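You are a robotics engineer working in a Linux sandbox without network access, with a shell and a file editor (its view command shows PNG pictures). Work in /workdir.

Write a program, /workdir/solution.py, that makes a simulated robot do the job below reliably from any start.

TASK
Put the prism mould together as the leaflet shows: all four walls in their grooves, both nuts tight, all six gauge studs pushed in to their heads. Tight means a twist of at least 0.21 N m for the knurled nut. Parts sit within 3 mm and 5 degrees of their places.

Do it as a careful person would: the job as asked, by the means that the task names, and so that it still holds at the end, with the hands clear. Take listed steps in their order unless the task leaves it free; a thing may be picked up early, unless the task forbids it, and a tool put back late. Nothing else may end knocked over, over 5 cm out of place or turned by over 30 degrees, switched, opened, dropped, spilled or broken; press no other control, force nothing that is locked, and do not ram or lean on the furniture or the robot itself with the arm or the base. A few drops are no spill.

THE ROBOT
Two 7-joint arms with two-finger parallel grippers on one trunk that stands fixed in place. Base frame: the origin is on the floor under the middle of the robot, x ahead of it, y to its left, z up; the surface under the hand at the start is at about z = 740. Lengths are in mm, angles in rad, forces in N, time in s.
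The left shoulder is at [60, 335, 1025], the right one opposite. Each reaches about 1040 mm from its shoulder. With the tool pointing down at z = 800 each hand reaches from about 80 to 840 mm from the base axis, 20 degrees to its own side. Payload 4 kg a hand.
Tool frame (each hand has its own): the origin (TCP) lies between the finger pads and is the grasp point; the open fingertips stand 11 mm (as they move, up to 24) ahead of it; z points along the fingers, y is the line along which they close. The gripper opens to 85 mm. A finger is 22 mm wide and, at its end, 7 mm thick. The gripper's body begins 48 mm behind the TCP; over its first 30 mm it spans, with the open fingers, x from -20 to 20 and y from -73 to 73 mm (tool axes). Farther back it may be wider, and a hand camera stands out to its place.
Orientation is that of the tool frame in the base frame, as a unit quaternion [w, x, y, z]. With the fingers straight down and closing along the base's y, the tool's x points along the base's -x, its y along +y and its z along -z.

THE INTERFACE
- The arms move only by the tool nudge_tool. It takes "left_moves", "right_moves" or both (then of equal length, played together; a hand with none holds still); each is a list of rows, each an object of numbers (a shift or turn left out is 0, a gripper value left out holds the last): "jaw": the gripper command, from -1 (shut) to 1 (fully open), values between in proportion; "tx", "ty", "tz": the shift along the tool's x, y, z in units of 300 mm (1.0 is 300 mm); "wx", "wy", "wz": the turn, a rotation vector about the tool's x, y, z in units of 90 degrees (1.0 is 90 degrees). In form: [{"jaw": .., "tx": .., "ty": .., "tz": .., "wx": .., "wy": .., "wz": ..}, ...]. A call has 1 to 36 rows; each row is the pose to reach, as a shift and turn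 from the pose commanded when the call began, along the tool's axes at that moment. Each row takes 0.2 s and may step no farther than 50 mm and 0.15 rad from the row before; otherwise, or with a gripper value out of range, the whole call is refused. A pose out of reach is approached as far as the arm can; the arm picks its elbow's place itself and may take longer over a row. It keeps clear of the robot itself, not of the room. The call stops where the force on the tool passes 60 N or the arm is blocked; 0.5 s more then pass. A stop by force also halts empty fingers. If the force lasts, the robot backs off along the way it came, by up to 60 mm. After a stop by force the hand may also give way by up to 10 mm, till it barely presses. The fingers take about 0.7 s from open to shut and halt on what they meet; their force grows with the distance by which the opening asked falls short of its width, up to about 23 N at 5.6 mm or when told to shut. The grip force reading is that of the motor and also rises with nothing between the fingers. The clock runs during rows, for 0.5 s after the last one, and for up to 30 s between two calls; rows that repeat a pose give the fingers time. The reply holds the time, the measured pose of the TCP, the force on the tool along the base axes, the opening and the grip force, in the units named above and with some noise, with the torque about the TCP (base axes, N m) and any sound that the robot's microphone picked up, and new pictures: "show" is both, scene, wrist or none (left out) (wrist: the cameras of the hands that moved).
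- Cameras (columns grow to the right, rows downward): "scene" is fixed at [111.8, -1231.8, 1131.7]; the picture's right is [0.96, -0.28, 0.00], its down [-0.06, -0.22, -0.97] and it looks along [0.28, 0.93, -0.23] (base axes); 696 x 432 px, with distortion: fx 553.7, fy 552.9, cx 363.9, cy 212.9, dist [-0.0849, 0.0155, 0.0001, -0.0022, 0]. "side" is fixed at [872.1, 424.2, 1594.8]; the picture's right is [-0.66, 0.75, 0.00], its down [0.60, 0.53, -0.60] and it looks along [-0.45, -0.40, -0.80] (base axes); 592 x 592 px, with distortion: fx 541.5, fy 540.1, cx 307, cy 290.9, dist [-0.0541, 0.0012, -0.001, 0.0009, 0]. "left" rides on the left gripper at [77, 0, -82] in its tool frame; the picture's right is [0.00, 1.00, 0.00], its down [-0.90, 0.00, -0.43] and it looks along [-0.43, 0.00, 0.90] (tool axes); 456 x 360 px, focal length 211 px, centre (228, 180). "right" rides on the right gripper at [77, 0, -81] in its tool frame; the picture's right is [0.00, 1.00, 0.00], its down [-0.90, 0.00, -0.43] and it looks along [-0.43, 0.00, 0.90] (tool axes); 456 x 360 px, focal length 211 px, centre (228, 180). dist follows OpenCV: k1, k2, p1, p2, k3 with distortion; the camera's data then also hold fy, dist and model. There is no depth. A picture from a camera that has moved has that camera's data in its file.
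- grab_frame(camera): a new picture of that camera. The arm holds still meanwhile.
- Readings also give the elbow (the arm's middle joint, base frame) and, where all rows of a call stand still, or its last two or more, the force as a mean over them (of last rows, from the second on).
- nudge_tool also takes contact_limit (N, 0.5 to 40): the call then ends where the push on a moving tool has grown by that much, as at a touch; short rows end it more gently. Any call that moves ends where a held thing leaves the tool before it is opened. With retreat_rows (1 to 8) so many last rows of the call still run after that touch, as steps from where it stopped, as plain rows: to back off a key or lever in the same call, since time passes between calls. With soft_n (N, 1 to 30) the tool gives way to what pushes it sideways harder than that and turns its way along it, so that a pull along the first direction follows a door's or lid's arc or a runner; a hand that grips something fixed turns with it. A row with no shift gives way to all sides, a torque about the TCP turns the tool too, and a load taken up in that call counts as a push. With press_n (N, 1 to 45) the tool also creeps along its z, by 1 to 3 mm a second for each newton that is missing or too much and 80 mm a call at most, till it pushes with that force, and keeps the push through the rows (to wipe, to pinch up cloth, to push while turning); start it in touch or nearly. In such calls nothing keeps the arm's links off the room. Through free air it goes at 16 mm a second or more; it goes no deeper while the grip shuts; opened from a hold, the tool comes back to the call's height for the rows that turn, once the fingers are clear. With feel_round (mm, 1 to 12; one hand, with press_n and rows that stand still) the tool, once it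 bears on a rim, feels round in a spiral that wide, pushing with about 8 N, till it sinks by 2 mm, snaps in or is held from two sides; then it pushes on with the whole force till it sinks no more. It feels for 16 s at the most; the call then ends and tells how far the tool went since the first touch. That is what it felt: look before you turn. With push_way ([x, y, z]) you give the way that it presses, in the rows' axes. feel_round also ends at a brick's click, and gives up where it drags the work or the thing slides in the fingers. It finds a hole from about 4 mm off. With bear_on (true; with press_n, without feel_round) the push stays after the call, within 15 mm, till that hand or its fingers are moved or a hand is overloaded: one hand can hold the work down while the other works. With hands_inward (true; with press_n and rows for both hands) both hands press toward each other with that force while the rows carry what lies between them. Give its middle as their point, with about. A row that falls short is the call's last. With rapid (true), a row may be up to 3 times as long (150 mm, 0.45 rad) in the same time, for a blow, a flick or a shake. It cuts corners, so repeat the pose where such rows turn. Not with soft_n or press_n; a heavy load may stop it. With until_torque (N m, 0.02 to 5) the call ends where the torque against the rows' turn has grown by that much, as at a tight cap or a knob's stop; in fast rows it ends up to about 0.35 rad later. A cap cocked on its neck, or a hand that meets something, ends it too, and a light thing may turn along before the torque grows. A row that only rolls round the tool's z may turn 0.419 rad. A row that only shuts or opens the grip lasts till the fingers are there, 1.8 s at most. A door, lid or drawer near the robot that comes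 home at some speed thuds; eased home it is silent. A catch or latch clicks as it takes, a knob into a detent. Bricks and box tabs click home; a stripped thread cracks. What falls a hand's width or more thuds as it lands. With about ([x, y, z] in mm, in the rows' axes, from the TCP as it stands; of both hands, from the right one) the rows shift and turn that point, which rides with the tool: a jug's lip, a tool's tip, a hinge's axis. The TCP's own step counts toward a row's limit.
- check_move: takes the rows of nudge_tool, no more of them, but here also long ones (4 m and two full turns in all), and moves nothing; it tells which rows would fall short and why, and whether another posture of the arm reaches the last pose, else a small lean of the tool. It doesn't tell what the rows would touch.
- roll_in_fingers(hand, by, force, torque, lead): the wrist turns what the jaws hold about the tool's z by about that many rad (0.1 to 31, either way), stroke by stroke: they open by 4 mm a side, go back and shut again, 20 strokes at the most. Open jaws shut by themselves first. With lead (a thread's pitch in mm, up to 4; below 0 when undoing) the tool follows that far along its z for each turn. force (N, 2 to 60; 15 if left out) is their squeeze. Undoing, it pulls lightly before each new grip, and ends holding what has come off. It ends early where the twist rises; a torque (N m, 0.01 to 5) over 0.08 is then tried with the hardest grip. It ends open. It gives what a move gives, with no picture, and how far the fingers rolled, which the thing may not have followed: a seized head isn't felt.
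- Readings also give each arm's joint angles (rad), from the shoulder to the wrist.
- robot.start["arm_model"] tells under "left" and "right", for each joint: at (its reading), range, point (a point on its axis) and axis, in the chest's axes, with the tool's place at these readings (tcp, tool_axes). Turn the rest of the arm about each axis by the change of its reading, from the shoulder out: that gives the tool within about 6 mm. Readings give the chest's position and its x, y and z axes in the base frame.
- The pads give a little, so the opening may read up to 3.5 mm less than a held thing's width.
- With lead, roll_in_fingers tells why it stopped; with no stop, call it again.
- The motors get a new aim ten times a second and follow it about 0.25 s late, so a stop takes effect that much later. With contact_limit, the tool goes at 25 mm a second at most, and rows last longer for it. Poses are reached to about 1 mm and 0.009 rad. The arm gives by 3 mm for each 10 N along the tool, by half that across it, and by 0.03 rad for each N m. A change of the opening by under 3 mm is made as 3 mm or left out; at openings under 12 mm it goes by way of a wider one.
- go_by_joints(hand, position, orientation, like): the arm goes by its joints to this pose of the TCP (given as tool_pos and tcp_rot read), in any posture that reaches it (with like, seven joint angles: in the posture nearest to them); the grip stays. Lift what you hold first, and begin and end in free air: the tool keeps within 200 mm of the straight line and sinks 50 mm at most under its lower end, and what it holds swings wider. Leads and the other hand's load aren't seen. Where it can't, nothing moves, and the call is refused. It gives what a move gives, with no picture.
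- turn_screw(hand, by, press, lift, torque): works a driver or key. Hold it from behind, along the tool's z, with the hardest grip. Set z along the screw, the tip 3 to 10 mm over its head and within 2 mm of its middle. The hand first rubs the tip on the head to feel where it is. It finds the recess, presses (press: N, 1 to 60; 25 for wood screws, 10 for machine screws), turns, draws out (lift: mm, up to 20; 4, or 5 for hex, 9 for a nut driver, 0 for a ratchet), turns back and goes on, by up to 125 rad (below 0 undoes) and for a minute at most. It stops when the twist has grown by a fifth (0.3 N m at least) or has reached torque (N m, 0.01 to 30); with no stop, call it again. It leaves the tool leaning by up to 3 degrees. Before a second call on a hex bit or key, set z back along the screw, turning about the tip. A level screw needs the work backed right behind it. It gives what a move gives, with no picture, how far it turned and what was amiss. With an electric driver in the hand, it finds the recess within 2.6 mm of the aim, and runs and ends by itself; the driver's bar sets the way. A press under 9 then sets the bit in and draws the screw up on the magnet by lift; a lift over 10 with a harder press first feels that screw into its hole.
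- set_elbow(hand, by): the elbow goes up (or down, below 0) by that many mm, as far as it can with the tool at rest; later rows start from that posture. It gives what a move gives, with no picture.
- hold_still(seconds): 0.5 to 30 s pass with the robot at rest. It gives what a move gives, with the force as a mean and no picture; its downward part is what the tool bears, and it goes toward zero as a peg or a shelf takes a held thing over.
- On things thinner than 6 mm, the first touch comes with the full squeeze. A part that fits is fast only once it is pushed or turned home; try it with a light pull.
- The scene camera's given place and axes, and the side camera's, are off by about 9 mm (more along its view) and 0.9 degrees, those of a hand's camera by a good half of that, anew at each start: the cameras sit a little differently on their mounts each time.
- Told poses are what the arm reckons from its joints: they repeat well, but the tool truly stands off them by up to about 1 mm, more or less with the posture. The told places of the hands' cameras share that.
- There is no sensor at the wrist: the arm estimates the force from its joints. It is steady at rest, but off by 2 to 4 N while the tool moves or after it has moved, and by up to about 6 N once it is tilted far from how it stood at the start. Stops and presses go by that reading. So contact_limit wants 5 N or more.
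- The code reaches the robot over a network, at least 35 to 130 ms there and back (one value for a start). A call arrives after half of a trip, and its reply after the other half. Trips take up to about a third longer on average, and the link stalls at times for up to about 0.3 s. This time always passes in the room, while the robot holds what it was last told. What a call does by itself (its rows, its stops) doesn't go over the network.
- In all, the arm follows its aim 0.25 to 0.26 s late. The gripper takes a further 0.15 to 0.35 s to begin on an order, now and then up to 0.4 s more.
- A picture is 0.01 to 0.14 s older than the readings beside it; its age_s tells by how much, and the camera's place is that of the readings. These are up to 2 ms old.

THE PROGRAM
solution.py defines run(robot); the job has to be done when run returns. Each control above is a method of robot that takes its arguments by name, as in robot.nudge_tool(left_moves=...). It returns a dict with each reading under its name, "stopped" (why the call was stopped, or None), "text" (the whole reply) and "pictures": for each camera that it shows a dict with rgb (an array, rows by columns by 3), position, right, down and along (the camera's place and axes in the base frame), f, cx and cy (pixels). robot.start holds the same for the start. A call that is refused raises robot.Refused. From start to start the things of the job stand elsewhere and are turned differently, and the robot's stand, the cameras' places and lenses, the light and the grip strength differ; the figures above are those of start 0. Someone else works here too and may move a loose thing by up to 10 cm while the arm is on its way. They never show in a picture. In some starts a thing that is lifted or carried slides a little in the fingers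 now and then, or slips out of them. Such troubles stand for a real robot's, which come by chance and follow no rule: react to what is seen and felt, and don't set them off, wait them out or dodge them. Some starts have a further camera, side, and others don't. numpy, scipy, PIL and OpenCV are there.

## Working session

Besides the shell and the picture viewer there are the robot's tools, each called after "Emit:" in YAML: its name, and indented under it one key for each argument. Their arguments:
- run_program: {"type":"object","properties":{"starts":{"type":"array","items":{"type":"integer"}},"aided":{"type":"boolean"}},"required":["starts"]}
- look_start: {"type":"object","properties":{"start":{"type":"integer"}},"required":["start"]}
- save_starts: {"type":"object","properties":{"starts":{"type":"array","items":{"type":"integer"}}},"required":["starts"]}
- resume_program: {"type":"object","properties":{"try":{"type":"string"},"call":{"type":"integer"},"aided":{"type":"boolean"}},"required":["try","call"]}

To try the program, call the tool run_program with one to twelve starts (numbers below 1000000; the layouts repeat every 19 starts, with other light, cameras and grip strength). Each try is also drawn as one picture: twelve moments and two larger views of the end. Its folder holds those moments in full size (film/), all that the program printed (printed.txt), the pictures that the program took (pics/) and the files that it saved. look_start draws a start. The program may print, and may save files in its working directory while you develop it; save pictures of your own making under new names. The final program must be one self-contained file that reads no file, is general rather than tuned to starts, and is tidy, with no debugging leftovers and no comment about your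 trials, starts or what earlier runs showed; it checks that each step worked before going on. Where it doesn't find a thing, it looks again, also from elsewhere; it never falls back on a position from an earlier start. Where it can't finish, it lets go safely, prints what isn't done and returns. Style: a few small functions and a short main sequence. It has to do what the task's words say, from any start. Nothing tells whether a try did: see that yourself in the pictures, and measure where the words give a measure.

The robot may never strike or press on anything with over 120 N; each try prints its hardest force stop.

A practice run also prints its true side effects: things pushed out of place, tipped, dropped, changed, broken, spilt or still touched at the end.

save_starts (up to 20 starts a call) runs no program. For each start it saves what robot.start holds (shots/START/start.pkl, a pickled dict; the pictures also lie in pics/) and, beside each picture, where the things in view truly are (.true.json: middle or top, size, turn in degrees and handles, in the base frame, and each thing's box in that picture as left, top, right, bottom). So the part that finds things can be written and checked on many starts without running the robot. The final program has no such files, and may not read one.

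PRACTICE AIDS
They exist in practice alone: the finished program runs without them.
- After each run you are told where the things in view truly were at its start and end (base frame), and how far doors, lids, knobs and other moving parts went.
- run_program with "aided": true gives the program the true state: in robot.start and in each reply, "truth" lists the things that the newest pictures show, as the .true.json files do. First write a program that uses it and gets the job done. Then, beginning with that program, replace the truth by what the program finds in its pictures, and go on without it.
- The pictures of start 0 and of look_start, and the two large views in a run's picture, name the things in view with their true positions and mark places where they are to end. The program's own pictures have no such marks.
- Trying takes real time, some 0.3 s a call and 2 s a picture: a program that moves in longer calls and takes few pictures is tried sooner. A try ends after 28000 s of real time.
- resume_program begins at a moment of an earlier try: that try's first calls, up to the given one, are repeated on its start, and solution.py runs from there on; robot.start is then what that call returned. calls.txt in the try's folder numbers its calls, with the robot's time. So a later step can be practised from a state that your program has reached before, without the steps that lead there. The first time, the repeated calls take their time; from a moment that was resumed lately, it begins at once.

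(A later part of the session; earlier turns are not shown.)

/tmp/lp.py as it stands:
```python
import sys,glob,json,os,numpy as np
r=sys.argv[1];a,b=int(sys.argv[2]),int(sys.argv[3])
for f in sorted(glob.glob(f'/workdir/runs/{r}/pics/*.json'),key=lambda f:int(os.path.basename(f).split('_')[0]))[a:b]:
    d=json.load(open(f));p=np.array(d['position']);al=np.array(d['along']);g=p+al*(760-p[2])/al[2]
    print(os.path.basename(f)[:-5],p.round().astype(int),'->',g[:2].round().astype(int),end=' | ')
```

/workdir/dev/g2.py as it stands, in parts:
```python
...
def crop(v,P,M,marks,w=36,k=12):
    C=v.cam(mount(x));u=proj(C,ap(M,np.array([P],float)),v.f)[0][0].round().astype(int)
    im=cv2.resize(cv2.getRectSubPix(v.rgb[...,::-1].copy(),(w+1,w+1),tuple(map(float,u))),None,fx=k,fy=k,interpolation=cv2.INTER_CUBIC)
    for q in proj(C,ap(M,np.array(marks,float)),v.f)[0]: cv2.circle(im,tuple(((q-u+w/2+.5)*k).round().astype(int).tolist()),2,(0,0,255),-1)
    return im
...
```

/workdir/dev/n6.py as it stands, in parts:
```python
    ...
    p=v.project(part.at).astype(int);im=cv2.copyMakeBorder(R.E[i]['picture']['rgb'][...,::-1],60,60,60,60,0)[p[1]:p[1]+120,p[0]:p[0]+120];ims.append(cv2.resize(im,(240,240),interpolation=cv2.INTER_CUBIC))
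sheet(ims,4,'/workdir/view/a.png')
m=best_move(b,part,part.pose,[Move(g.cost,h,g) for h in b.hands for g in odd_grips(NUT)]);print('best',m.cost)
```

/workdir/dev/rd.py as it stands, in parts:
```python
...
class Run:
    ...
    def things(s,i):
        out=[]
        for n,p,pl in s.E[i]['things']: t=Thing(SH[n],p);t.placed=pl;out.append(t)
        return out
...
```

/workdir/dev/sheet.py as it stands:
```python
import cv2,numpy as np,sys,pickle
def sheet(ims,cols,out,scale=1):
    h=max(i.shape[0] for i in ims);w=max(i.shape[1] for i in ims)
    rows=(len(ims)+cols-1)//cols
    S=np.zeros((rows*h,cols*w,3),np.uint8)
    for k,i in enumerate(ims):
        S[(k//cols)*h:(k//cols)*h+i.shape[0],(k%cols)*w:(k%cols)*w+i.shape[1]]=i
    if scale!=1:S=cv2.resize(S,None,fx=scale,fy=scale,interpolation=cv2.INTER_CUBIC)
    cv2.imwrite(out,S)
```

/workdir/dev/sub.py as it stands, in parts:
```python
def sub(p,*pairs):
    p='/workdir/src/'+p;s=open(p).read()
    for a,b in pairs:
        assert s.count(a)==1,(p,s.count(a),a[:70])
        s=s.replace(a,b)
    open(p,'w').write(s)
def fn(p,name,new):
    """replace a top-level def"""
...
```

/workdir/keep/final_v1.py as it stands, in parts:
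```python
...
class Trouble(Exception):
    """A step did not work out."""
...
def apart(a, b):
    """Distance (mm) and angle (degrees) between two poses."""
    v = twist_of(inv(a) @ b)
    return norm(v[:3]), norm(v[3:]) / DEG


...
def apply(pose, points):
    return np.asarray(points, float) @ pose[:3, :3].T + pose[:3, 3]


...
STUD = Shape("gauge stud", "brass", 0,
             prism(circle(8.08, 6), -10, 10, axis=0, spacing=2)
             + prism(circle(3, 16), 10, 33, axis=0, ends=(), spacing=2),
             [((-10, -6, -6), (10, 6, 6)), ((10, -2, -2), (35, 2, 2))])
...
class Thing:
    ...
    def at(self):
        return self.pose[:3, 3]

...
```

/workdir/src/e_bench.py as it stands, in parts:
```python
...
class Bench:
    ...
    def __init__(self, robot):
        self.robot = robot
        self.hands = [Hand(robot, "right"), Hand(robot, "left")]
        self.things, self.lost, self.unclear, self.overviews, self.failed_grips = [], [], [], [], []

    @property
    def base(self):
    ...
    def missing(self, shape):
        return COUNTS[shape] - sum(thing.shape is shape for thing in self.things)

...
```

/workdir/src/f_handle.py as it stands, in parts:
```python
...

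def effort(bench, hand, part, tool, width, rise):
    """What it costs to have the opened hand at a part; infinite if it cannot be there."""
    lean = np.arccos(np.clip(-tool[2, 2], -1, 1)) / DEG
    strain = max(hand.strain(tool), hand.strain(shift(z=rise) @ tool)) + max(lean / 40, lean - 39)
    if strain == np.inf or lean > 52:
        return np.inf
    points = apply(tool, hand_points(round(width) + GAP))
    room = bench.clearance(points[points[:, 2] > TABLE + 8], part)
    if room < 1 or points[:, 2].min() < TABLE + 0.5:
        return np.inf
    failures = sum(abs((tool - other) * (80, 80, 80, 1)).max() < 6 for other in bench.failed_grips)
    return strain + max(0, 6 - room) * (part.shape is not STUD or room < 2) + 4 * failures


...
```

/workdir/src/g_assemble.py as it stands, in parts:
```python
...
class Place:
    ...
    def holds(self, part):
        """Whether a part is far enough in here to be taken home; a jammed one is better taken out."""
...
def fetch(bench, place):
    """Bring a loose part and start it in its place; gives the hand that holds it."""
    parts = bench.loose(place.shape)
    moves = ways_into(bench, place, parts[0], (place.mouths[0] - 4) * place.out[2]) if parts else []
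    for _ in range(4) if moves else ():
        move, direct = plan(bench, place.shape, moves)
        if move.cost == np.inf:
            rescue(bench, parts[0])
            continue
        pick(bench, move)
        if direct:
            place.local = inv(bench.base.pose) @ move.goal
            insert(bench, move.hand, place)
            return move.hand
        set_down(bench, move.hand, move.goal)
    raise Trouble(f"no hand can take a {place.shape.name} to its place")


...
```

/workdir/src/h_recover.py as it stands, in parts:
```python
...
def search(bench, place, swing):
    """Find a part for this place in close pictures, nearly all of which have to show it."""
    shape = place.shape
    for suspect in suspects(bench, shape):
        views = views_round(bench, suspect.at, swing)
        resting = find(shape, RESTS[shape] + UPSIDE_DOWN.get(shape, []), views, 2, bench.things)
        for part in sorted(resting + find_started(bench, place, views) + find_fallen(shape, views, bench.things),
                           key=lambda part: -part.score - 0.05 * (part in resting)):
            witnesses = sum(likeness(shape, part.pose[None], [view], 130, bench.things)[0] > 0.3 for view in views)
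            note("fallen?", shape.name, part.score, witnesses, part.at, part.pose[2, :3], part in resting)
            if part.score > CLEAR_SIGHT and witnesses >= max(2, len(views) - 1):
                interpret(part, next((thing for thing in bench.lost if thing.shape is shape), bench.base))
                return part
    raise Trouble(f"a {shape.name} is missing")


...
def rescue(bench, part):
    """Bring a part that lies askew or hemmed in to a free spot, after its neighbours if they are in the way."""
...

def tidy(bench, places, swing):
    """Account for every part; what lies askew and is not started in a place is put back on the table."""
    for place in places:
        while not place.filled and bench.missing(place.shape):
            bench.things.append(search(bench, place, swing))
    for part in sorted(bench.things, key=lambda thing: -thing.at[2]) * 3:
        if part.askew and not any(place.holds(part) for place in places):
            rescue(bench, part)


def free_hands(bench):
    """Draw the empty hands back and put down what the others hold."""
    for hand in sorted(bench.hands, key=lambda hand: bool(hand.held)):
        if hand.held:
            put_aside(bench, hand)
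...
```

Emit:
run_program:
  starts: [200,211,118,219,220,221,222,223,224,225]

```text
start 200: the program ran to its end; ended at 98 s after 54 calls; force stops 0; side effects: none; picture: runs/024_start200/film.png
truly, at the start (base frame, mm): mould base middle [419.0, -1.0, 774.0], turned -87.0 degrees; end plate middle [519.0, -220.0, 760.0], turned -92.0 degrees; end plate middle [456.0, 140.0, 760.0], turned 93.0 degrees; mould wall middle [342.0, 318.0, 766.0], turned -83.0 degrees; mould wall middle [391.0, 324.0, 766.0], turned -83.0 degrees; mould wall middle [441.0, 331.0, 766.0], turned -83.0 degrees; mould wall middle [638.0, 233.0, 760.0], turned -82.0 degrees; gauge stud middle [458.0, -155.0, 747.0], turned -110.0 degrees; gauge stud middle [372.0, -238.0, 747.0], turned -73.0 degrees; gauge stud middle [533.0, -166.0, 747.0], turned -111.0 degrees; gauge stud middle [486.0, -285.0, 747.0], turned -62.0 degrees; gauge stud middle [354.0, -329.0, 747.0], turned -127.0 degrees; gauge stud middle [597.0, -310.0, 747.0], turned -86.0 degrees; knurled nut middle [311.0, -478.0, 747.0], turned -109.0 degrees; knurled nut middle [317.0, -231.0, 747.0], turned -134.0 degrees; wooden holder middle [416.0, 328.0, 748.0], turned -83.0 degrees
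truly, at the end (base frame, mm): mould base middle [419.0, -1.0, 774.0], turned -87.0 degrees; end plate middle [519.0, -220.0, 760.0], turned -92.0 degrees; end plate middle [456.0, 140.0, 760.0], turned 93.0 degrees; mould wall middle [342.0, 318.0, 766.0], turned -83.0 degrees; mould wall middle [391.0, 324.0, 766.0], turned -83.0 degrees; mould wall middle [441.0, 331.0, 766.0], turned -83.0 degrees; mould wall middle [638.0, 233.0, 760.0], turned -82.0 degrees; gauge stud middle [458.0, -155.0, 747.0], turned -110.0 degrees; gauge stud middle [372.0, -238.0, 747.0], turned -73.0 degrees; gauge stud middle [533.0, -166.0, 747.0], turned -111.0 degrees; gauge stud middle [486.0, -285.0, 747.0], turned -62.0 degrees; gauge stud middle [354.0, -329.0, 747.0], turned -127.0 degrees; gauge stud middle [597.0, -310.0, 747.0], turned -86.0 degrees; knurled nut middle [311.0, -478.0, 747.0], turned -109.0 degrees; knurled nut middle [317.0, -231.0, 747.0], turned -134.0 degrees; wooden holder middle [416.0, 328.0, 748.0], turned -83.0 degrees

start 211: the program ran to its end; ended at 100 s after 54 calls; force stops 0; side effects: none; picture: runs/024_start211/film.png
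truly, at the start (base frame, mm): mould base middle [698.0, 124.0, 774.0], turned -172.0 degrees; end plate middle [562.0, -67.0, 760.0], turned 111.0 degrees; end plate middle [455.0, 207.0, 760.0], turned 6.0 degrees; mould wall middle [571.0, 420.0, 766.0], turned -91.0 degrees; mould wall middle [601.0, 302.0, 760.0], turned -178.0 degrees; mould wall middle [671.0, 418.0, 766.0], turned -91.0 degrees; mould wall middle [811.0, 382.0, 760.0], turned -122.0 degrees; gauge stud middle [521.0, -198.0, 747.0], turned -97.0 degrees; gauge stud middle [693.0, -217.0, 747.0], turned -53.0 degrees; gauge stud middle [767.0, -68.0, 747.0], turned -65.0 degrees; gauge stud middle [470.0, -181.0, 747.0], turned -100.0 degrees; gauge stud middle [597.0, -279.0, 747.0], turned -98.0 degrees; gauge stud middle [751.0, -264.0, 747.0], turned -59.0 degrees; knurled nut middle [702.0, -289.0, 747.0], turned 96.0 degrees; knurled nut middle [665.0, -341.0, 747.0], turned 157.0 degrees; wooden holder middle [646.0, 418.0, 748.0], turned -91.0 degrees
truly, at the end (base frame, mm): mould base middle [698.0, 124.0, 774.0], turned -172.0 degrees; end plate middle [562.0, -67.0, 760.0], turned 111.0 degrees; end plate middle [455.0, 207.0, 760.0], turned 6.0 degrees; mould wall middle [571.0, 420.0, 766.0], turned -91.0 degrees; mould wall middle [601.0, 302.0, 760.0], turned -178.0 degrees; mould wall middle [671.0, 418.0, 766.0], turned -91.0 degrees; mould wall middle [811.0, 382.0, 760.0], turned -122.0 degrees; gauge stud middle [521.0, -198.0, 747.0], turned -97.0 degrees; gauge stud middle [693.0, -217.0, 747.0], turned -53.0 degrees; gauge stud middle [767.0, -68.0, 747.0], turned -65.0 degrees; gauge stud middle [470.0, -181.0, 747.0], turned -100.0 degrees; gauge stud middle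 [597.0, -279.0, 747.0], turned -98.0 degrees; gauge stud middle [751.0, -264.0, 747.0], turned -59.0 degrees; knurled nut middle [702.0, -289.0, 747.0], turned 96.0 degrees; knurled nut middle [665.0, -341.0, 747.0], turned 157.0 degrees; leaflet middle [984.0, 127.0, 873.0], turned -90.0 degrees

start 118: the program ran to its end; ended at 99 s after 54 calls; force stops 0; side effects: none; picture: runs/024_start118/film.png
truly, at the start (base frame, mm): mould base middle [534.0, -59.0, 774.0], turned 91.0 degrees; end plate middle [554.0, -209.0, 760.0], turned -91.0 degrees; end plate middle [634.0, 102.0, 760.0], turned -101.0 degrees; mould wall middle [364.0, 114.0, 760.0], turned 103.0 degrees; mould wall middle [555.0, 335.0, 766.0], turned -87.0 degrees; mould wall middle [434.0, 275.0, 760.0], turned -88.0 degrees; mould wall middle [589.0, 180.0, 760.0], turned 168.0 degrees; gauge stud middle [415.0, -265.0, 747.0], turned -70.0 degrees; gauge stud middle [620.0, -297.0, 747.0], turned -126.0 degrees; gauge stud middle [491.0, -296.0, 747.0], turned -106.0 degrees; gauge stud middle [373.0, -395.0, 747.0], turned -98.0 degrees; gauge stud middle [465.0, -401.0, 747.0], turned -91.0 degrees; gauge stud middle [563.0, -334.0, 747.0], turned -113.0 degrees; knurled nut middle [520.0, -461.0, 747.0], turned -44.0 degrees; knurled nut middle [362.0, -223.0, 747.0], turned -118.0 degrees; wooden holder middle [580.0, 336.0, 748.0], turned -87.0 degrees
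truly, at the end (base frame, mm): mould base middle [534.0, -59.0, 774.0], turned 91.0 degrees; end plate middle [554.0, -209.0, 760.0], turned -91.0 degrees; end plate middle [634.0, 102.0, 760.0], turned -101.0 degrees; mould wall middle [364.0, 114.0, 760.0], turned 103.0 degrees; mould wall middle [555.0, 335.0, 766.0], turned -87.0 degrees; mould wall middle [434.0, 275.0, 760.0], turned -88.0 degrees; mould wall middle [589.0, 180.0, 760.0], turned 168.0 degrees; gauge stud middle [415.0, -265.0, 747.0], turned -70.0 degrees; gauge stud middle [620.0, -297.0, 747.0], turned -126.0 degrees; gauge stud middle [491.0, -296.0, 747.0], turned -106.0 degrees; gauge stud middle [373.0, -395.0, 747.0], turned -98.0 degrees; gauge stud middle [465.0, -401.0, 747.0], turned -91.0 degrees; gauge stud middle [563.0, -334.0, 747.0], turned -113.0 degrees; knurled nut middle [520.0, -461.0, 747.0], turned -44.0 degrees; knurled nut middle [362.0, -223.0, 747.0], turned -118.0 degrees

start 219: the program ran to its end; ended at 100 s after 54 calls; force stops 0; side effects: none; picture: runs/024_start219/film.png
truly, at the start (base frame, mm): mould base middle [419.0, -1.0, 774.0], turned -87.0 degrees; end plate middle [519.0, -220.0, 760.0], turned -92.0 degrees; end plate middle [456.0, 140.0, 760.0], turned 93.0 degrees; mould wall middle [342.0, 318.0, 766.0], turned -83.0 degrees; mould wall middle [391.0, 324.0, 766.0], turned -83.0 degrees; mould wall middle [441.0, 331.0, 766.0], turned -83.0 degrees; mould wall middle [638.0, 233.0, 760.0], turned -82.0 degrees; gauge stud middle [458.0, -155.0, 747.0], turned -109.0 degrees; gauge stud middle [372.0, -238.0, 747.0], turned -73.0 degrees; gauge stud middle [533.0, -166.0, 747.0], turned -111.0 degrees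; gauge stud middle [486.0, -285.0, 747.0], turned -62.0 degrees; gauge stud middle [354.0, -329.0, 747.0], turned -127.0 degrees; gauge stud middle [597.0, -310.0, 747.0], turned -86.0 degrees; knurled nut middle [312.0, -478.0, 747.0], turned -109.0 degrees; knurled nut middle [317.0, -231.0, 747.0], turned -134.0 degrees; wooden holder middle [416.0, 328.0, 748.0], turned -83.0 degrees
truly, at the end (base frame, mm): mould base middle [419.0, -1.0, 774.0], turned -87.0 degrees; end plate middle [519.0, -220.0, 760.0], turned -92.0 degrees; end plate middle [456.0, 140.0, 760.0], turned 93.0 degrees; mould wall middle [342.0, 318.0, 766.0], turned -83.0 degrees; mould wall middle [391.0, 324.0, 766.0], turned -83.0 degrees; mould wall middle [441.0, 331.0, 766.0], turned -83.0 degrees; mould wall middle [638.0, 233.0, 760.0], turned -82.0 degrees; gauge stud middle [458.0, -155.0, 747.0], turned -109.0 degrees; gauge stud middle [372.0, -238.0, 747.0], turned -73.0 degrees; gauge stud middle [533.0, -166.0, 747.0], turned -111.0 degrees; gauge stud middle [486.0, -285.0, 747.0], turned -62.0 degrees; gauge stud middle [354.0, -329.0, 747.0], turned -127.0 degrees; gauge stud middle [597.0, -310.0, 747.0], turned -86.0 degrees; knurled nut middle [312.0, -478.0, 747.0], turned -109.0 degrees; knurled nut middle [317.0, -231.0, 747.0], turned -134.0 degrees; wooden holder middle [416.0, 328.0, 748.0], turned -83.0 degrees

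start 220: the program ran to its end; ended at 106 s after 56 calls; force stops 0; side effects: none; picture: runs/024_start220/film.png
truly, at the start (base frame, mm): mould base middle [586.0, 86.0, 774.0], turned -90.0 degrees; end plate middle [616.0, -97.0, 760.0], turned -87.0 degrees; end plate middle [412.0, 88.0, 760.0], turned -5.0 degrees; mould wall middle [693.0, 275.0, 760.0], turned -164.0 degrees; mould wall middle [555.0, 436.0, 766.0], turned -85.0 degrees; mould wall middle [443.0, 442.0, 760.0], turned -86.0 degrees; mould wall middle [655.0, 445.0, 766.0], turned -85.0 degrees; gauge stud middle [485.0, -70.0, 747.0], turned -101.0 degrees; gauge stud middle [431.0, -75.0, 747.0], turned -71.0 degrees; gauge stud middle [532.0, -153.0, 747.0], turned -95.0 degrees; gauge stud middle [461.0, -147.0, 747.0], turned -119.0 degrees; gauge stud middle [648.0, -210.0, 747.0], turned -95.0 degrees; gauge stud middle [656.0, -283.0, 747.0], turned -55.0 degrees; knurled nut middle [748.0, 148.0, 747.0], turned 65.0 degrees; knurled nut middle [733.0, -198.0, 747.0], turned 74.0 degrees; wooden holder middle [580.0, 438.0, 748.0], turned -85.0 degrees
truly, at the end (base frame, mm): mould base middle [586.0, 86.0, 774.0], turned -90.0 degrees; end plate middle [616.0, -97.0, 760.0], turned -87.0 degrees; end plate middle [412.0, 88.0, 760.0], turned -5.0 degrees; mould wall middle [693.0, 275.0, 760.0], turned -164.0 degrees; mould wall middle [555.0, 436.0, 766.0], turned -85.0 degrees; mould wall middle [443.0, 442.0, 760.0], turned -86.0 degrees; mould wall middle [655.0, 445.0, 766.0], turned -85.0 degrees; gauge stud middle [485.0, -70.0, 747.0], turned -101.0 degrees; gauge stud middle [431.0, -75.0, 747.0], turned -71.0 degrees; gauge stud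 middle [532.0, -153.0, 747.0], turned -95.0 degrees; gauge stud middle [461.0, -147.0, 747.0], turned -119.0 degrees; gauge stud middle [648.0, -210.0, 747.0], turned -95.0 degrees; gauge stud middle [656.0, -283.0, 747.0], turned -55.0 degrees; knurled nut middle [748.0, 148.0, 747.0], turned 65.0 degrees; knurled nut middle [733.0, -198.0, 747.0], turned 74.0 degrees; leaflet middle [922.0, 161.0, 873.0], turned -99.0 degrees

start 221: the program ran to its end; ended at 110 s after 55 calls; force stops 0; side effects: none; picture: runs/024_start221/film.png
truly, at the start (base frame, mm): mould base middle [612.0, 142.0, 774.0], turned -91.0 degrees; end plate middle [712.0, -62.0, 760.0], turned -42.0 degrees; end plate middle [451.0, 130.0, 760.0], turned -1.0 degrees; mould wall middle [562.0, 303.0, 760.0], turned 164.0 degrees; mould wall middle [719.0, 355.0, 760.0], turned -102.0 degrees; mould wall middle [552.0, 453.0, 766.0], turned -99.0 degrees; mould wall middle [601.0, 445.0, 766.0], turned -99.0 degrees; gauge stud middle [399.0, -30.0, 747.0], turned -100.0 degrees; gauge stud middle [511.0, -124.0, 747.0], turned -88.0 degrees; gauge stud middle [601.0, -133.0, 747.0], turned -109.0 degrees; gauge stud middle [414.0, -240.0, 747.0], turned -60.0 degrees; gauge stud middle [431.0, -176.0, 747.0], turned -87.0 degrees; gauge stud middle [692.0, -229.0, 747.0], turned -101.0 degrees; knurled nut middle [462.0, -15.0, 747.0], turned 57.0 degrees; knurled nut middle [415.0, -93.0, 747.0], turned 86.0 degrees; wooden holder middle [527.0, 457.0, 748.0], turned -99.0 degrees
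truly, at the end (base frame, mm): mould base middle [612.0, 142.0, 774.0], turned -91.0 degrees; end plate middle [712.0, -62.0, 760.0], turned -42.0 degrees; end plate middle [451.0, 130.0, 760.0], turned -1.0 degrees; mould wall middle [562.0, 303.0, 760.0], turned 164.0 degrees; mould wall middle [719.0, 355.0, 760.0], turned -102.0 degrees; mould wall middle [552.0, 453.0, 766.0], turned -99.0 degrees; mould wall middle [601.0, 445.0, 766.0], turned -99.0 degrees; gauge stud middle [399.0, -30.0, 747.0], turned -100.0 degrees; gauge stud middle [511.0, -124.0, 747.0], turned -88.0 degrees; gauge stud middle [601.0, -133.0, 747.0], turned -109.0 degrees; gauge stud middle [414.0, -240.0, 747.0], turned -60.0 degrees; gauge stud middle [431.0, -176.0, 747.0], turned -87.0 degrees; gauge stud middle [692.0, -229.0, 747.0], turned -101.0 degrees; knurled nut middle [462.0, -15.0, 747.0], turned 57.0 degrees; knurled nut middle [415.0, -93.0, 747.0], turned 86.0 degrees; leaflet middle [926.0, 14.0, 873.0], turned -94.0 degrees

start 222: the program ran to its end; ended at 101 s after 54 calls; force stops 0; side effects: none; picture: runs/024_start222/film.png
truly, at the start (base frame, mm): mould base middle [569.0, -7.0, 774.0], turned 17.0 degrees; end plate middle [514.0, -204.0, 760.0], turned -103.0 degrees; end plate middle [518.0, 182.0, 760.0], turned 86.0 degrees; mould wall middle [360.0, 316.0, 760.0], turned 108.0 degrees; mould wall middle [722.0, 307.0, 760.0], turned 84.0 degrees; mould wall middle [543.0, 300.0, 766.0], turned -90.0 degrees; mould wall middle [593.0, 300.0, 766.0], turned -90.0 degrees; gauge stud middle [359.0, -284.0, 747.0], turned -89.0 degrees; gauge stud middle [358.0, -212.0, 747.0], turned -62.0 degrees; gauge stud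 middle [446.0, -277.0, 747.0], turned -95.0 degrees; gauge stud middle [403.0, -302.0, 747.0], turned -96.0 degrees; gauge stud middle [514.0, -293.0, 747.0], turned -66.0 degrees; gauge stud middle [669.0, -392.0, 747.0], turned -58.0 degrees; knurled nut middle [656.0, -217.0, 747.0], turned 41.0 degrees; knurled nut middle [559.0, -476.0, 747.0], turned 19.0 degrees; wooden holder middle [518.0, 300.0, 748.0], turned -90.0 degrees
truly, at the end (base frame, mm): mould base middle [569.0, -7.0, 774.0], turned 17.0 degrees; end plate middle [514.0, -204.0, 760.0], turned -103.0 degrees; end plate middle [518.0, 182.0, 760.0], turned 86.0 degrees; mould wall middle [360.0, 316.0, 760.0], turned 108.0 degrees; mould wall middle [722.0, 307.0, 760.0], turned 84.0 degrees; mould wall middle [543.0, 300.0, 766.0], turned -90.0 degrees; mould wall middle [593.0, 300.0, 766.0], turned -90.0 degrees; gauge stud middle [359.0, -284.0, 747.0], turned -89.0 degrees; gauge stud middle [358.0, -212.0, 747.0], turned -62.0 degrees; gauge stud middle [446.0, -277.0, 747.0], turned -95.0 degrees; gauge stud middle [403.0, -302.0, 747.0], turned -96.0 degrees; gauge stud middle [514.0, -293.0, 747.0], turned -66.0 degrees; gauge stud middle [669.0, -392.0, 747.0], turned -58.0 degrees; knurled nut middle [656.0, -217.0, 747.0], turned 41.0 degrees; knurled nut middle [559.0, -476.0, 747.0], turned 19.0 degrees; leaflet middle [872.0, 0.0, 873.0], turned -88.0 degrees

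start 223: the program ran to its end; ended at 99 s after 54 calls; force stops 0; side effects: none; picture: runs/024_start223/film.png
truly, at the start (base frame, mm): mould base middle [525.0, 36.0, 774.0], turned -90.0 degrees; end plate middle [741.0, -12.0, 760.0], turned 172.0 degrees; end plate middle [548.0, 212.0, 760.0], turned 90.0 degrees; mould wall middle [602.0, 332.0, 766.0], turned -73.0 degrees; mould wall middle [650.0, 347.0, 766.0], turned -73.0 degrees; mould wall middle [477.0, 369.0, 760.0], turned -64.0 degrees; mould wall middle [686.0, 81.0, 760.0], turned 93.0 degrees; gauge stud middle [397.0, -126.0, 747.0], turned -113.0 degrees; gauge stud middle [537.0, -225.0, 747.0], turned -92.0 degrees; gauge stud middle [624.0, -197.0, 747.0], turned -115.0 degrees; gauge stud middle [434.0, -351.0, 747.0], turned -91.0 degrees; gauge stud middle [490.0, -340.0, 747.0], turned -111.0 degrees; gauge stud middle [662.0, -281.0, 747.0], turned -68.0 degrees; knurled nut middle [687.0, -214.0, 747.0], turned -172.0 degrees; knurled nut middle [566.0, -163.0, 747.0], turned -96.0 degrees; wooden holder middle [674.0, 355.0, 748.0], turned -73.0 degrees
truly, at the end (base frame, mm): mould base middle [525.0, 36.0, 774.0], turned -90.0 degrees; end plate middle [741.0, -12.0, 760.0], turned 172.0 degrees; end plate middle [548.0, 212.0, 760.0], turned 90.0 degrees; mould wall middle [602.0, 332.0, 766.0], turned -73.0 degrees; mould wall middle [650.0, 347.0, 766.0], turned -73.0 degrees; mould wall middle [477.0, 369.0, 760.0], turned -64.0 degrees; mould wall middle [686.0, 81.0, 760.0], turned 93.0 degrees; gauge stud middle [397.0, -126.0, 747.0], turned -113.0 degrees; gauge stud middle [537.0, -225.0, 747.0], turned -92.0 degrees; gauge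 stud middle [624.0, -197.0, 747.0], turned -115.0 degrees; gauge stud middle [434.0, -351.0, 747.0], turned -91.0 degrees; gauge stud middle [490.0, -340.0, 747.0], turned -111.0 degrees; gauge stud middle [662.0, -281.0, 747.0], turned -68.0 degrees; knurled nut middle [687.0, -214.0, 747.0], turned -172.0 degrees; knurled nut middle [566.0, -163.0, 747.0], turned -96.0 degrees

start 224: the program ran to its end; ended at 99 s after 54 calls; force stops 0; side effects: none; picture: runs/024_start224/film.png
truly, at the start (base frame, mm): mould base middle [549.0, -84.0, 774.0], turned -90.0 degrees; end plate middle [523.0, -246.0, 760.0], turned 100.0 degrees; end plate middle [496.0, 85.0, 760.0], turned 104.0 degrees; mould wall middle [678.0, 228.0, 760.0], turned 56.0 degrees; mould wall middle [436.0, 280.0, 766.0], turned -77.0 degrees; mould wall middle [485.0, 291.0, 766.0], turned -77.0 degrees; mould wall middle [534.0, 302.0, 766.0], turned -77.0 degrees; gauge stud middle [351.0, -275.0, 747.0], turned -119.0 degrees; gauge stud middle [580.0, -315.0, 747.0], turned -78.0 degrees; gauge stud middle [521.0, -342.0, 747.0], turned -112.0 degrees; gauge stud middle [428.0, -464.0, 747.0], turned -75.0 degrees; gauge stud middle [599.0, -422.0, 747.0], turned -52.0 degrees; gauge stud middle [412.0, -330.0, 747.0], turned -114.0 degrees; knurled nut middle [720.0, -326.0, 747.0], turned 62.0 degrees; knurled nut middle [366.0, -395.0, 747.0], turned -50.0 degrees; wooden holder middle [461.0, 286.0, 748.0], turned -77.0 degrees
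truly, at the end (base frame, mm): mould base middle [549.0, -84.0, 774.0], turned -90.0 degrees; end plate middle [523.0, -246.0, 760.0], turned 100.0 degrees; end plate middle [496.0, 85.0, 760.0], turned 104.0 degrees; mould wall middle [678.0, 228.0, 760.0], turned 56.0 degrees; mould wall middle [436.0, 280.0, 766.0], turned -77.0 degrees; mould wall middle [485.0, 291.0, 766.0], turned -77.0 degrees; mould wall middle [534.0, 302.0, 766.0], turned -77.0 degrees; gauge stud middle [351.0, -275.0, 747.0], turned -119.0 degrees; gauge stud middle [580.0, -315.0, 747.0], turned -78.0 degrees; gauge stud middle [521.0, -342.0, 747.0], turned -112.0 degrees; gauge stud middle [428.0, -464.0, 747.0], turned -75.0 degrees; gauge stud middle [599.0, -422.0, 747.0], turned -52.0 degrees; gauge stud middle [412.0, -330.0, 747.0], turned -114.0 degrees; knurled nut middle [720.0, -326.0, 747.0], turned 62.0 degrees; knurled nut middle [366.0, -395.0, 747.0], turned -50.0 degrees; leaflet middle [893.0, -151.0, 873.0], turned -86.0 degrees

start 225: the program ran to its end; ended at 100 s after 54 calls; force stops 0; side effects: none; picture: runs/024_start225/film.png
truly, at the start (base frame, mm): mould base middle [611.0, 23.0, 774.0], turned 95.0 degrees; end plate middle [352.0, -15.0, 760.0], turned 177.0 degrees; end plate middle [358.0, 265.0, 760.0], turned -19.0 degrees; mould wall middle [443.0, 350.0, 766.0], turned -90.0 degrees; mould wall middle [493.0, 350.0, 766.0], turned -90.0 degrees; mould wall middle [707.0, 360.0, 760.0], turned 96.0 degrees; mould wall middle [586.0, 209.0, 760.0], turned -166.0 degrees; gauge stud middle [417.0, -207.0, 747.0], turned -109.0 degrees; gauge stud middle [481.0, -155.0, 747.0], turned -105.0 degrees; gauge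 stud middle [640.0, -132.0, 747.0], turned -87.0 degrees; gauge stud middle [510.0, -252.0, 747.0], turned -106.0 degrees; gauge stud middle [373.0, -326.0, 747.0], turned -123.0 degrees; gauge stud middle [434.0, -313.0, 747.0], turned -123.0 degrees; knurled nut middle [445.0, -404.0, 747.0], turned 153.0 degrees; knurled nut middle [454.0, -77.0, 747.0], turned -69.0 degrees; wooden holder middle [518.0, 350.0, 748.0], turned -90.0 degrees
truly, at the end (base frame, mm): mould base middle [611.0, 23.0, 774.0], turned 95.0 degrees; end plate middle [352.0, -15.0, 760.0], turned 177.0 degrees; end plate middle [358.0, 265.0, 760.0], turned -19.0 degrees; mould wall middle [443.0, 350.0, 766.0], turned -90.0 degrees; mould wall middle [493.0, 350.0, 766.0], turned -90.0 degrees; mould wall middle [707.0, 360.0, 760.0], turned 96.0 degrees; mould wall middle [586.0, 209.0, 760.0], turned -166.0 degrees; gauge stud middle [417.0, -207.0, 747.0], turned -109.0 degrees; gauge stud middle [481.0, -155.0, 747.0], turned -105.0 degrees; gauge stud middle [640.0, -132.0, 747.0], turned -87.0 degrees; gauge stud middle [510.0, -252.0, 747.0], turned -106.0 degrees; gauge stud middle [373.0, -326.0, 747.0], turned -123.0 degrees; gauge stud middle [434.0, -313.0, 747.0], turned -123.0 degrees; knurled nut middle [445.0, -404.0, 747.0], turned 153.0 degrees; knurled nut middle [454.0, -77.0, 747.0], turned -69.0 degrees; leaflet middle [877.0, -94.0, 873.0], turned -80.0 degrees
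```

```bash
cd /workdir; for d in runs/024*; do echo -n "${d#runs/024_} "; grep -E "calibrate|mould" $d/dbg.txt | awk '/calibrate right/{printf "R %s ",$5} /calibrate left/{printf "L %s ",$5; sub(/.*calibrate left[^]]*\]/,""); printf "%s ",$0} /mould/{m=$4} END{print "mould",m}'; grep -E "fallen|Looking" $d/dbg.txt | cut -c1-120; grep stock $d/dbg.txt | grep -oE "\] 0\.[0-9]+\??" | sort | head -3 | tr '\n' ' '; echo; done
```

```text
start118 R 0.95 L 0.95  [0.28 2.02 0.21 | -0.00 -0.00 -0.28] [-1.00 -0.01 9.92 | -0.29 -0.17 0.17] mould 0.51
] 0.71 ] 0.74 ] 0.75 
start200 R 0.96 L 0.93  [-0.50 -2.04 0.06 | -0.00 -0.00 -0.00] [-2.20 0.39 5.92 | -0.40 0.21 -0.10] mould 0.49
] 0.77 ] 0.79 ] 0.79 
start211 R 0.99 L 0.99  [0.70 1.75 0.18 | 0.00 0.00 -179.83] [-4.56 -1.07 3.35 | 0.64 -0.28 0.27] mould 0.56
] 0.76 ] 0.78 ] 0.79 
start219 R 0.95 L 0.94  [0.33 1.33 -0.10 | 0.00 0.00 179.94] [-0.99 -1.05 -12.49 | 0.80 0.38 0.36] mould 0.53
] 0.75 ] 0.77 ] 0.77 
start220 R 0.97 L 0.94  [-0.37 -1.16 0.09 | 0.00 -0.00 -0.26] [1.02 -5.39 9.95 | -0.39 -0.37 0.09] mould 0.58
] 0.74 ] 0.75 ] 0.75 
start221 R 0.97 L 0.96  [-1.45 -1.30 0.04 | -0.00 0.00 179.92] [1.31 -6.77 -1.55 | 0.13 -0.22 0.05] mould 0.49
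] 0.74 ] 0.75 ] 0.76 
start222 R 0.94 L 0.89  [-1.21 1.39 -0.04 | -0.00 0.00 -180.00] [-1.41 -4.11 7.85 | -0.57 -0.83 -0.29] mould 0.56
] 0.78 ] 0.78 ] 0.78 
start223 R 0.96 L 0.93  [0.32 0.13 0.01 | -0.00 0.00 179.96] [3.35 -2.70 -12.94 | -0.55 0.75 -0.24] mould 0.50
] 0.75 ] 0.78 ] 0.78 
start224 R 0.94 L 0.98  [0.12 2.82 0.09 | -0.00 0.00 179.77] [-0.66 2.39 -0.17 | 0.59 0.21 0.40] mould 0.55
] 0.75 ] 0.76 ] 0.76 
start225 R 0.97 L 0.98  [0.47 -0.04 0.07 | 0.00 -0.00 0.03] [-1.99 -2.15 -8.77 | 0.06 -0.22 0.00] mould 0.46
] 0.78 ] 0.81 ] 0.81 
```

```bash
cd /workdir; python3 /tmp/lp.py 022_start209 52 135 | tr '|' '\n' | awk '{printf "%s %s%s%s | ",$1,$(NF-2),$(NF-1),$NF}' | sed 's/->//g'
```

```text
207_left [379286] | 214_right [514-355] | 217_right [406-407] | 220_right [457-516] | 223_right [565-464] | 227_right [547-369] | 230_right [439-420] | 233_right [489-530] | 236_right [597-479] | 240_right [557-14] | 243_right [449-65] | 246_right [498-172] | 249_right [608-121] | 253_right [577-249] | 256_right [468-301] | 259_right [519-408] | 262_right [628-357] | 267_right [513-542] | 271_right [830-497] | 275_right [813-35] | 279_right [482-282] | 285_left [511544] | 288_left [828496] | 292_left [81136] | 297_left [482284] | 302_right [625-390] | 305_right [517-339] | 309_right [446-468] | 312_right [555-520] | 315_right [631-392] | 318_right [522-341] | 321_right [451-471] | 324_right [560-523] | 328_right [653-11] | 331_right [54440] | 334_right [494-69] | 337_right [602-120] | 342_right [439-553] | 345_right [802-518] | 349_right [850-153] | 352_right [408-293] | 357_left [439553] | 360_left [802522] | 363_left [850156] | 366_left [409296] | 372_right [580-365] | 375_right [462-387] | 378_right [483-506] | 381_right [600-484] | 386_left [463436] | 389_left [344416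] | 393_left [364297] | 396_left [483317] | 401_right [585-367] | 404_right [467-389] | 407_right [487-507] | 411_right [606-487] | 414_right [597-11] | 417_right [477-33] | 420_right [498-151] | 423_right [616-131] | 428_right [481-552] | 431_right [802-522] | 435_right [850-155] | 438_right [452-292] | 443_left [482554] | 446_left [804523] | 449_left [849155] | 452_left [452296] | 458_right [620-365] | 461_right [501-344] | 464_right [462-485] | 467_right [580-505] | 472_left [502393] | 475_left [364435] | 478_left [362296] | 481_left [482274] | 487_right [624-367] | 490_right [506-347] | 493_right [467-487] | 496_right [586-507] | 499_right [635-11] | 502_right [51711] | awk: cmd. line:1: (FILENAME=- FNR=84) fatal: attempt to access field -2
```

```bash
cd /workdir/dev; cat > mp.py <<'E'
import sys,glob,cv2
from sheet import sheet
# python3 mp.py cols scale RUN n[@x0,y0,x1,y1] ...
cols=int(sys.argv[1]);sc=float(sys.argv[2]);ims=[]
for a in sys.argv[4:]:
    a,*crop=a.split('@');c=[int(x) for x in crop[0].split(',')] if crop else [0,0,456,360]
    im=cv2.imread(glob.glob(f'/workdir/runs/{sys.argv[3]}/pics/{int(a):03d}_*t.png')[0])[c[1]:c[3],c[0]:c[2]]
    im=cv2.resize(im,None,fx=sc,fy=sc,interpolation=cv2.INTER_CUBIC);cv2.putText(im,a,(5,15),0,.5,(0,0,255),1);ims.append(im)
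sheet(ims,cols,'/workdir/view/a.png')
E
python3 mp.py 4 1.0 022_start209 227@80,20,380,220 230@80,20,380,220 233@80,20,380,220 236@80,20,380,220 302@80,20,380,220 305@80,20,380,220 309@80,20,380,220 312@80,20,380,220
```

```text
(no output)
```

View /workdir/view/a.png

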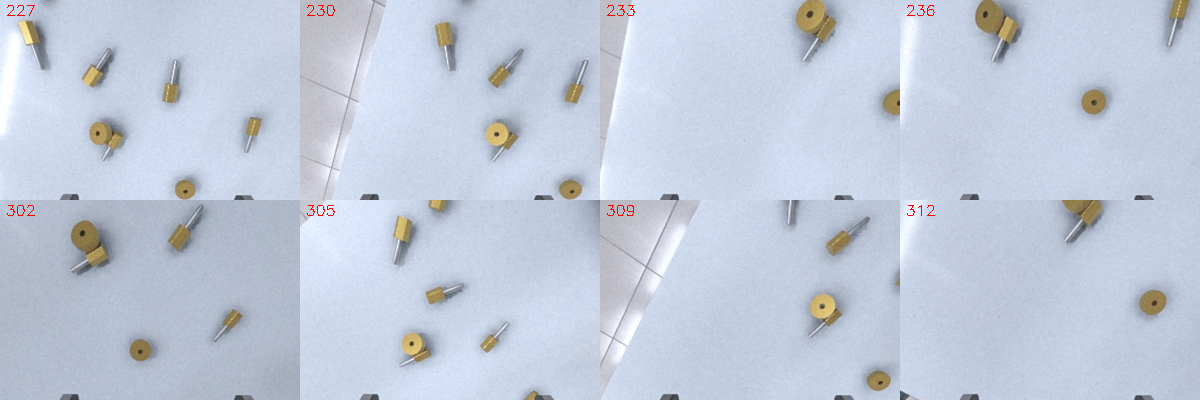

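```bash
cd /workdir/dev; cat > e_tmp.py <<'E'
from sub import *
sub('h_recover.py',('''    """Find a part for this place in close pictures, nearly all of which have to show it."""''','''    """Look for a part for this place in close pictures, nearly all of which have to show it; tells if there is one."""'''),
('''                return part
    raise Trouble(f"a {shape.name} is missing")
''','''                bench.things.append(part)
                return True
    return False
'''))
fn('h_recover.py','tidy','''def tidy(bench, places, swing):
    """Account for the parts, and put back on the table what lies askew and is not started in a place.
    A part that is due and can't be seen gets a second look; then the work goes on, which may uncover it."""
    due = [place for place in places if not place.filled]
    for shape, (place, *_) in itertools.groupby(due, lambda place: place.shape):
        while bench.missing(shape) and search(bench, place, swing):
            pass
    for part in sorted(bench.things, key=lambda thing: -thing.at[2]) * 3:
        if part.askew and not any(place.holds(part) for place in due):
            rescue(bench, part)
    bench.second_look = bench.missing(due[0].shape) and not bench.second_look
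    if bench.second_look:
        raise Trouble(f"a {due[0].shape.name} is missing")
''')
sub('e_bench.py',('''self.failed_grips = [], [], [], [], []
''','''self.failed_grips = [], [], [], [], []
        self.second_look = False
'''))
sub('g_assemble.py',('''raise Trouble(f"no hand can take a {place.shape.name} to its place")''','''raise Trouble(f"no {place.shape.name} can be brought to its place")'''))
sub('f_handle.py',('''    failures = sum(abs((tool - other) * (80, 80, 80, 1)).max() < 6 for other in bench.failed_grips)
    return strain + max(0, 6 - room) * (part.shape is not STUD or room < 2) + 4 * failures
''','''    failures = sum(resemblance(tool, other) for other in bench.failed_grips)
    return strain + max(0, 6 - room) * (part.shape is not STUD or room < 2) + 3.5 * failures
'''),('''def effort(''','''def resemblance(tool, other):
    """2 for the same pose of the tool, and up to 1 for one that has its fingertips in nearly the same places."""
    tips, others = (apply(pose, [(0, 20, 20), (0, -20, 20)]) for pose in (tool, other))
    distance = norm(tips[:, None] - others, axis=2).min(1).max()
    return max(0, 1 - distance / 25) + np.less(apart(tool, other), 5).all()


def effort('''))
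E
python3 e_tmp.py; cd ..
./build.sh log t_all
```

```text
(no output)
```

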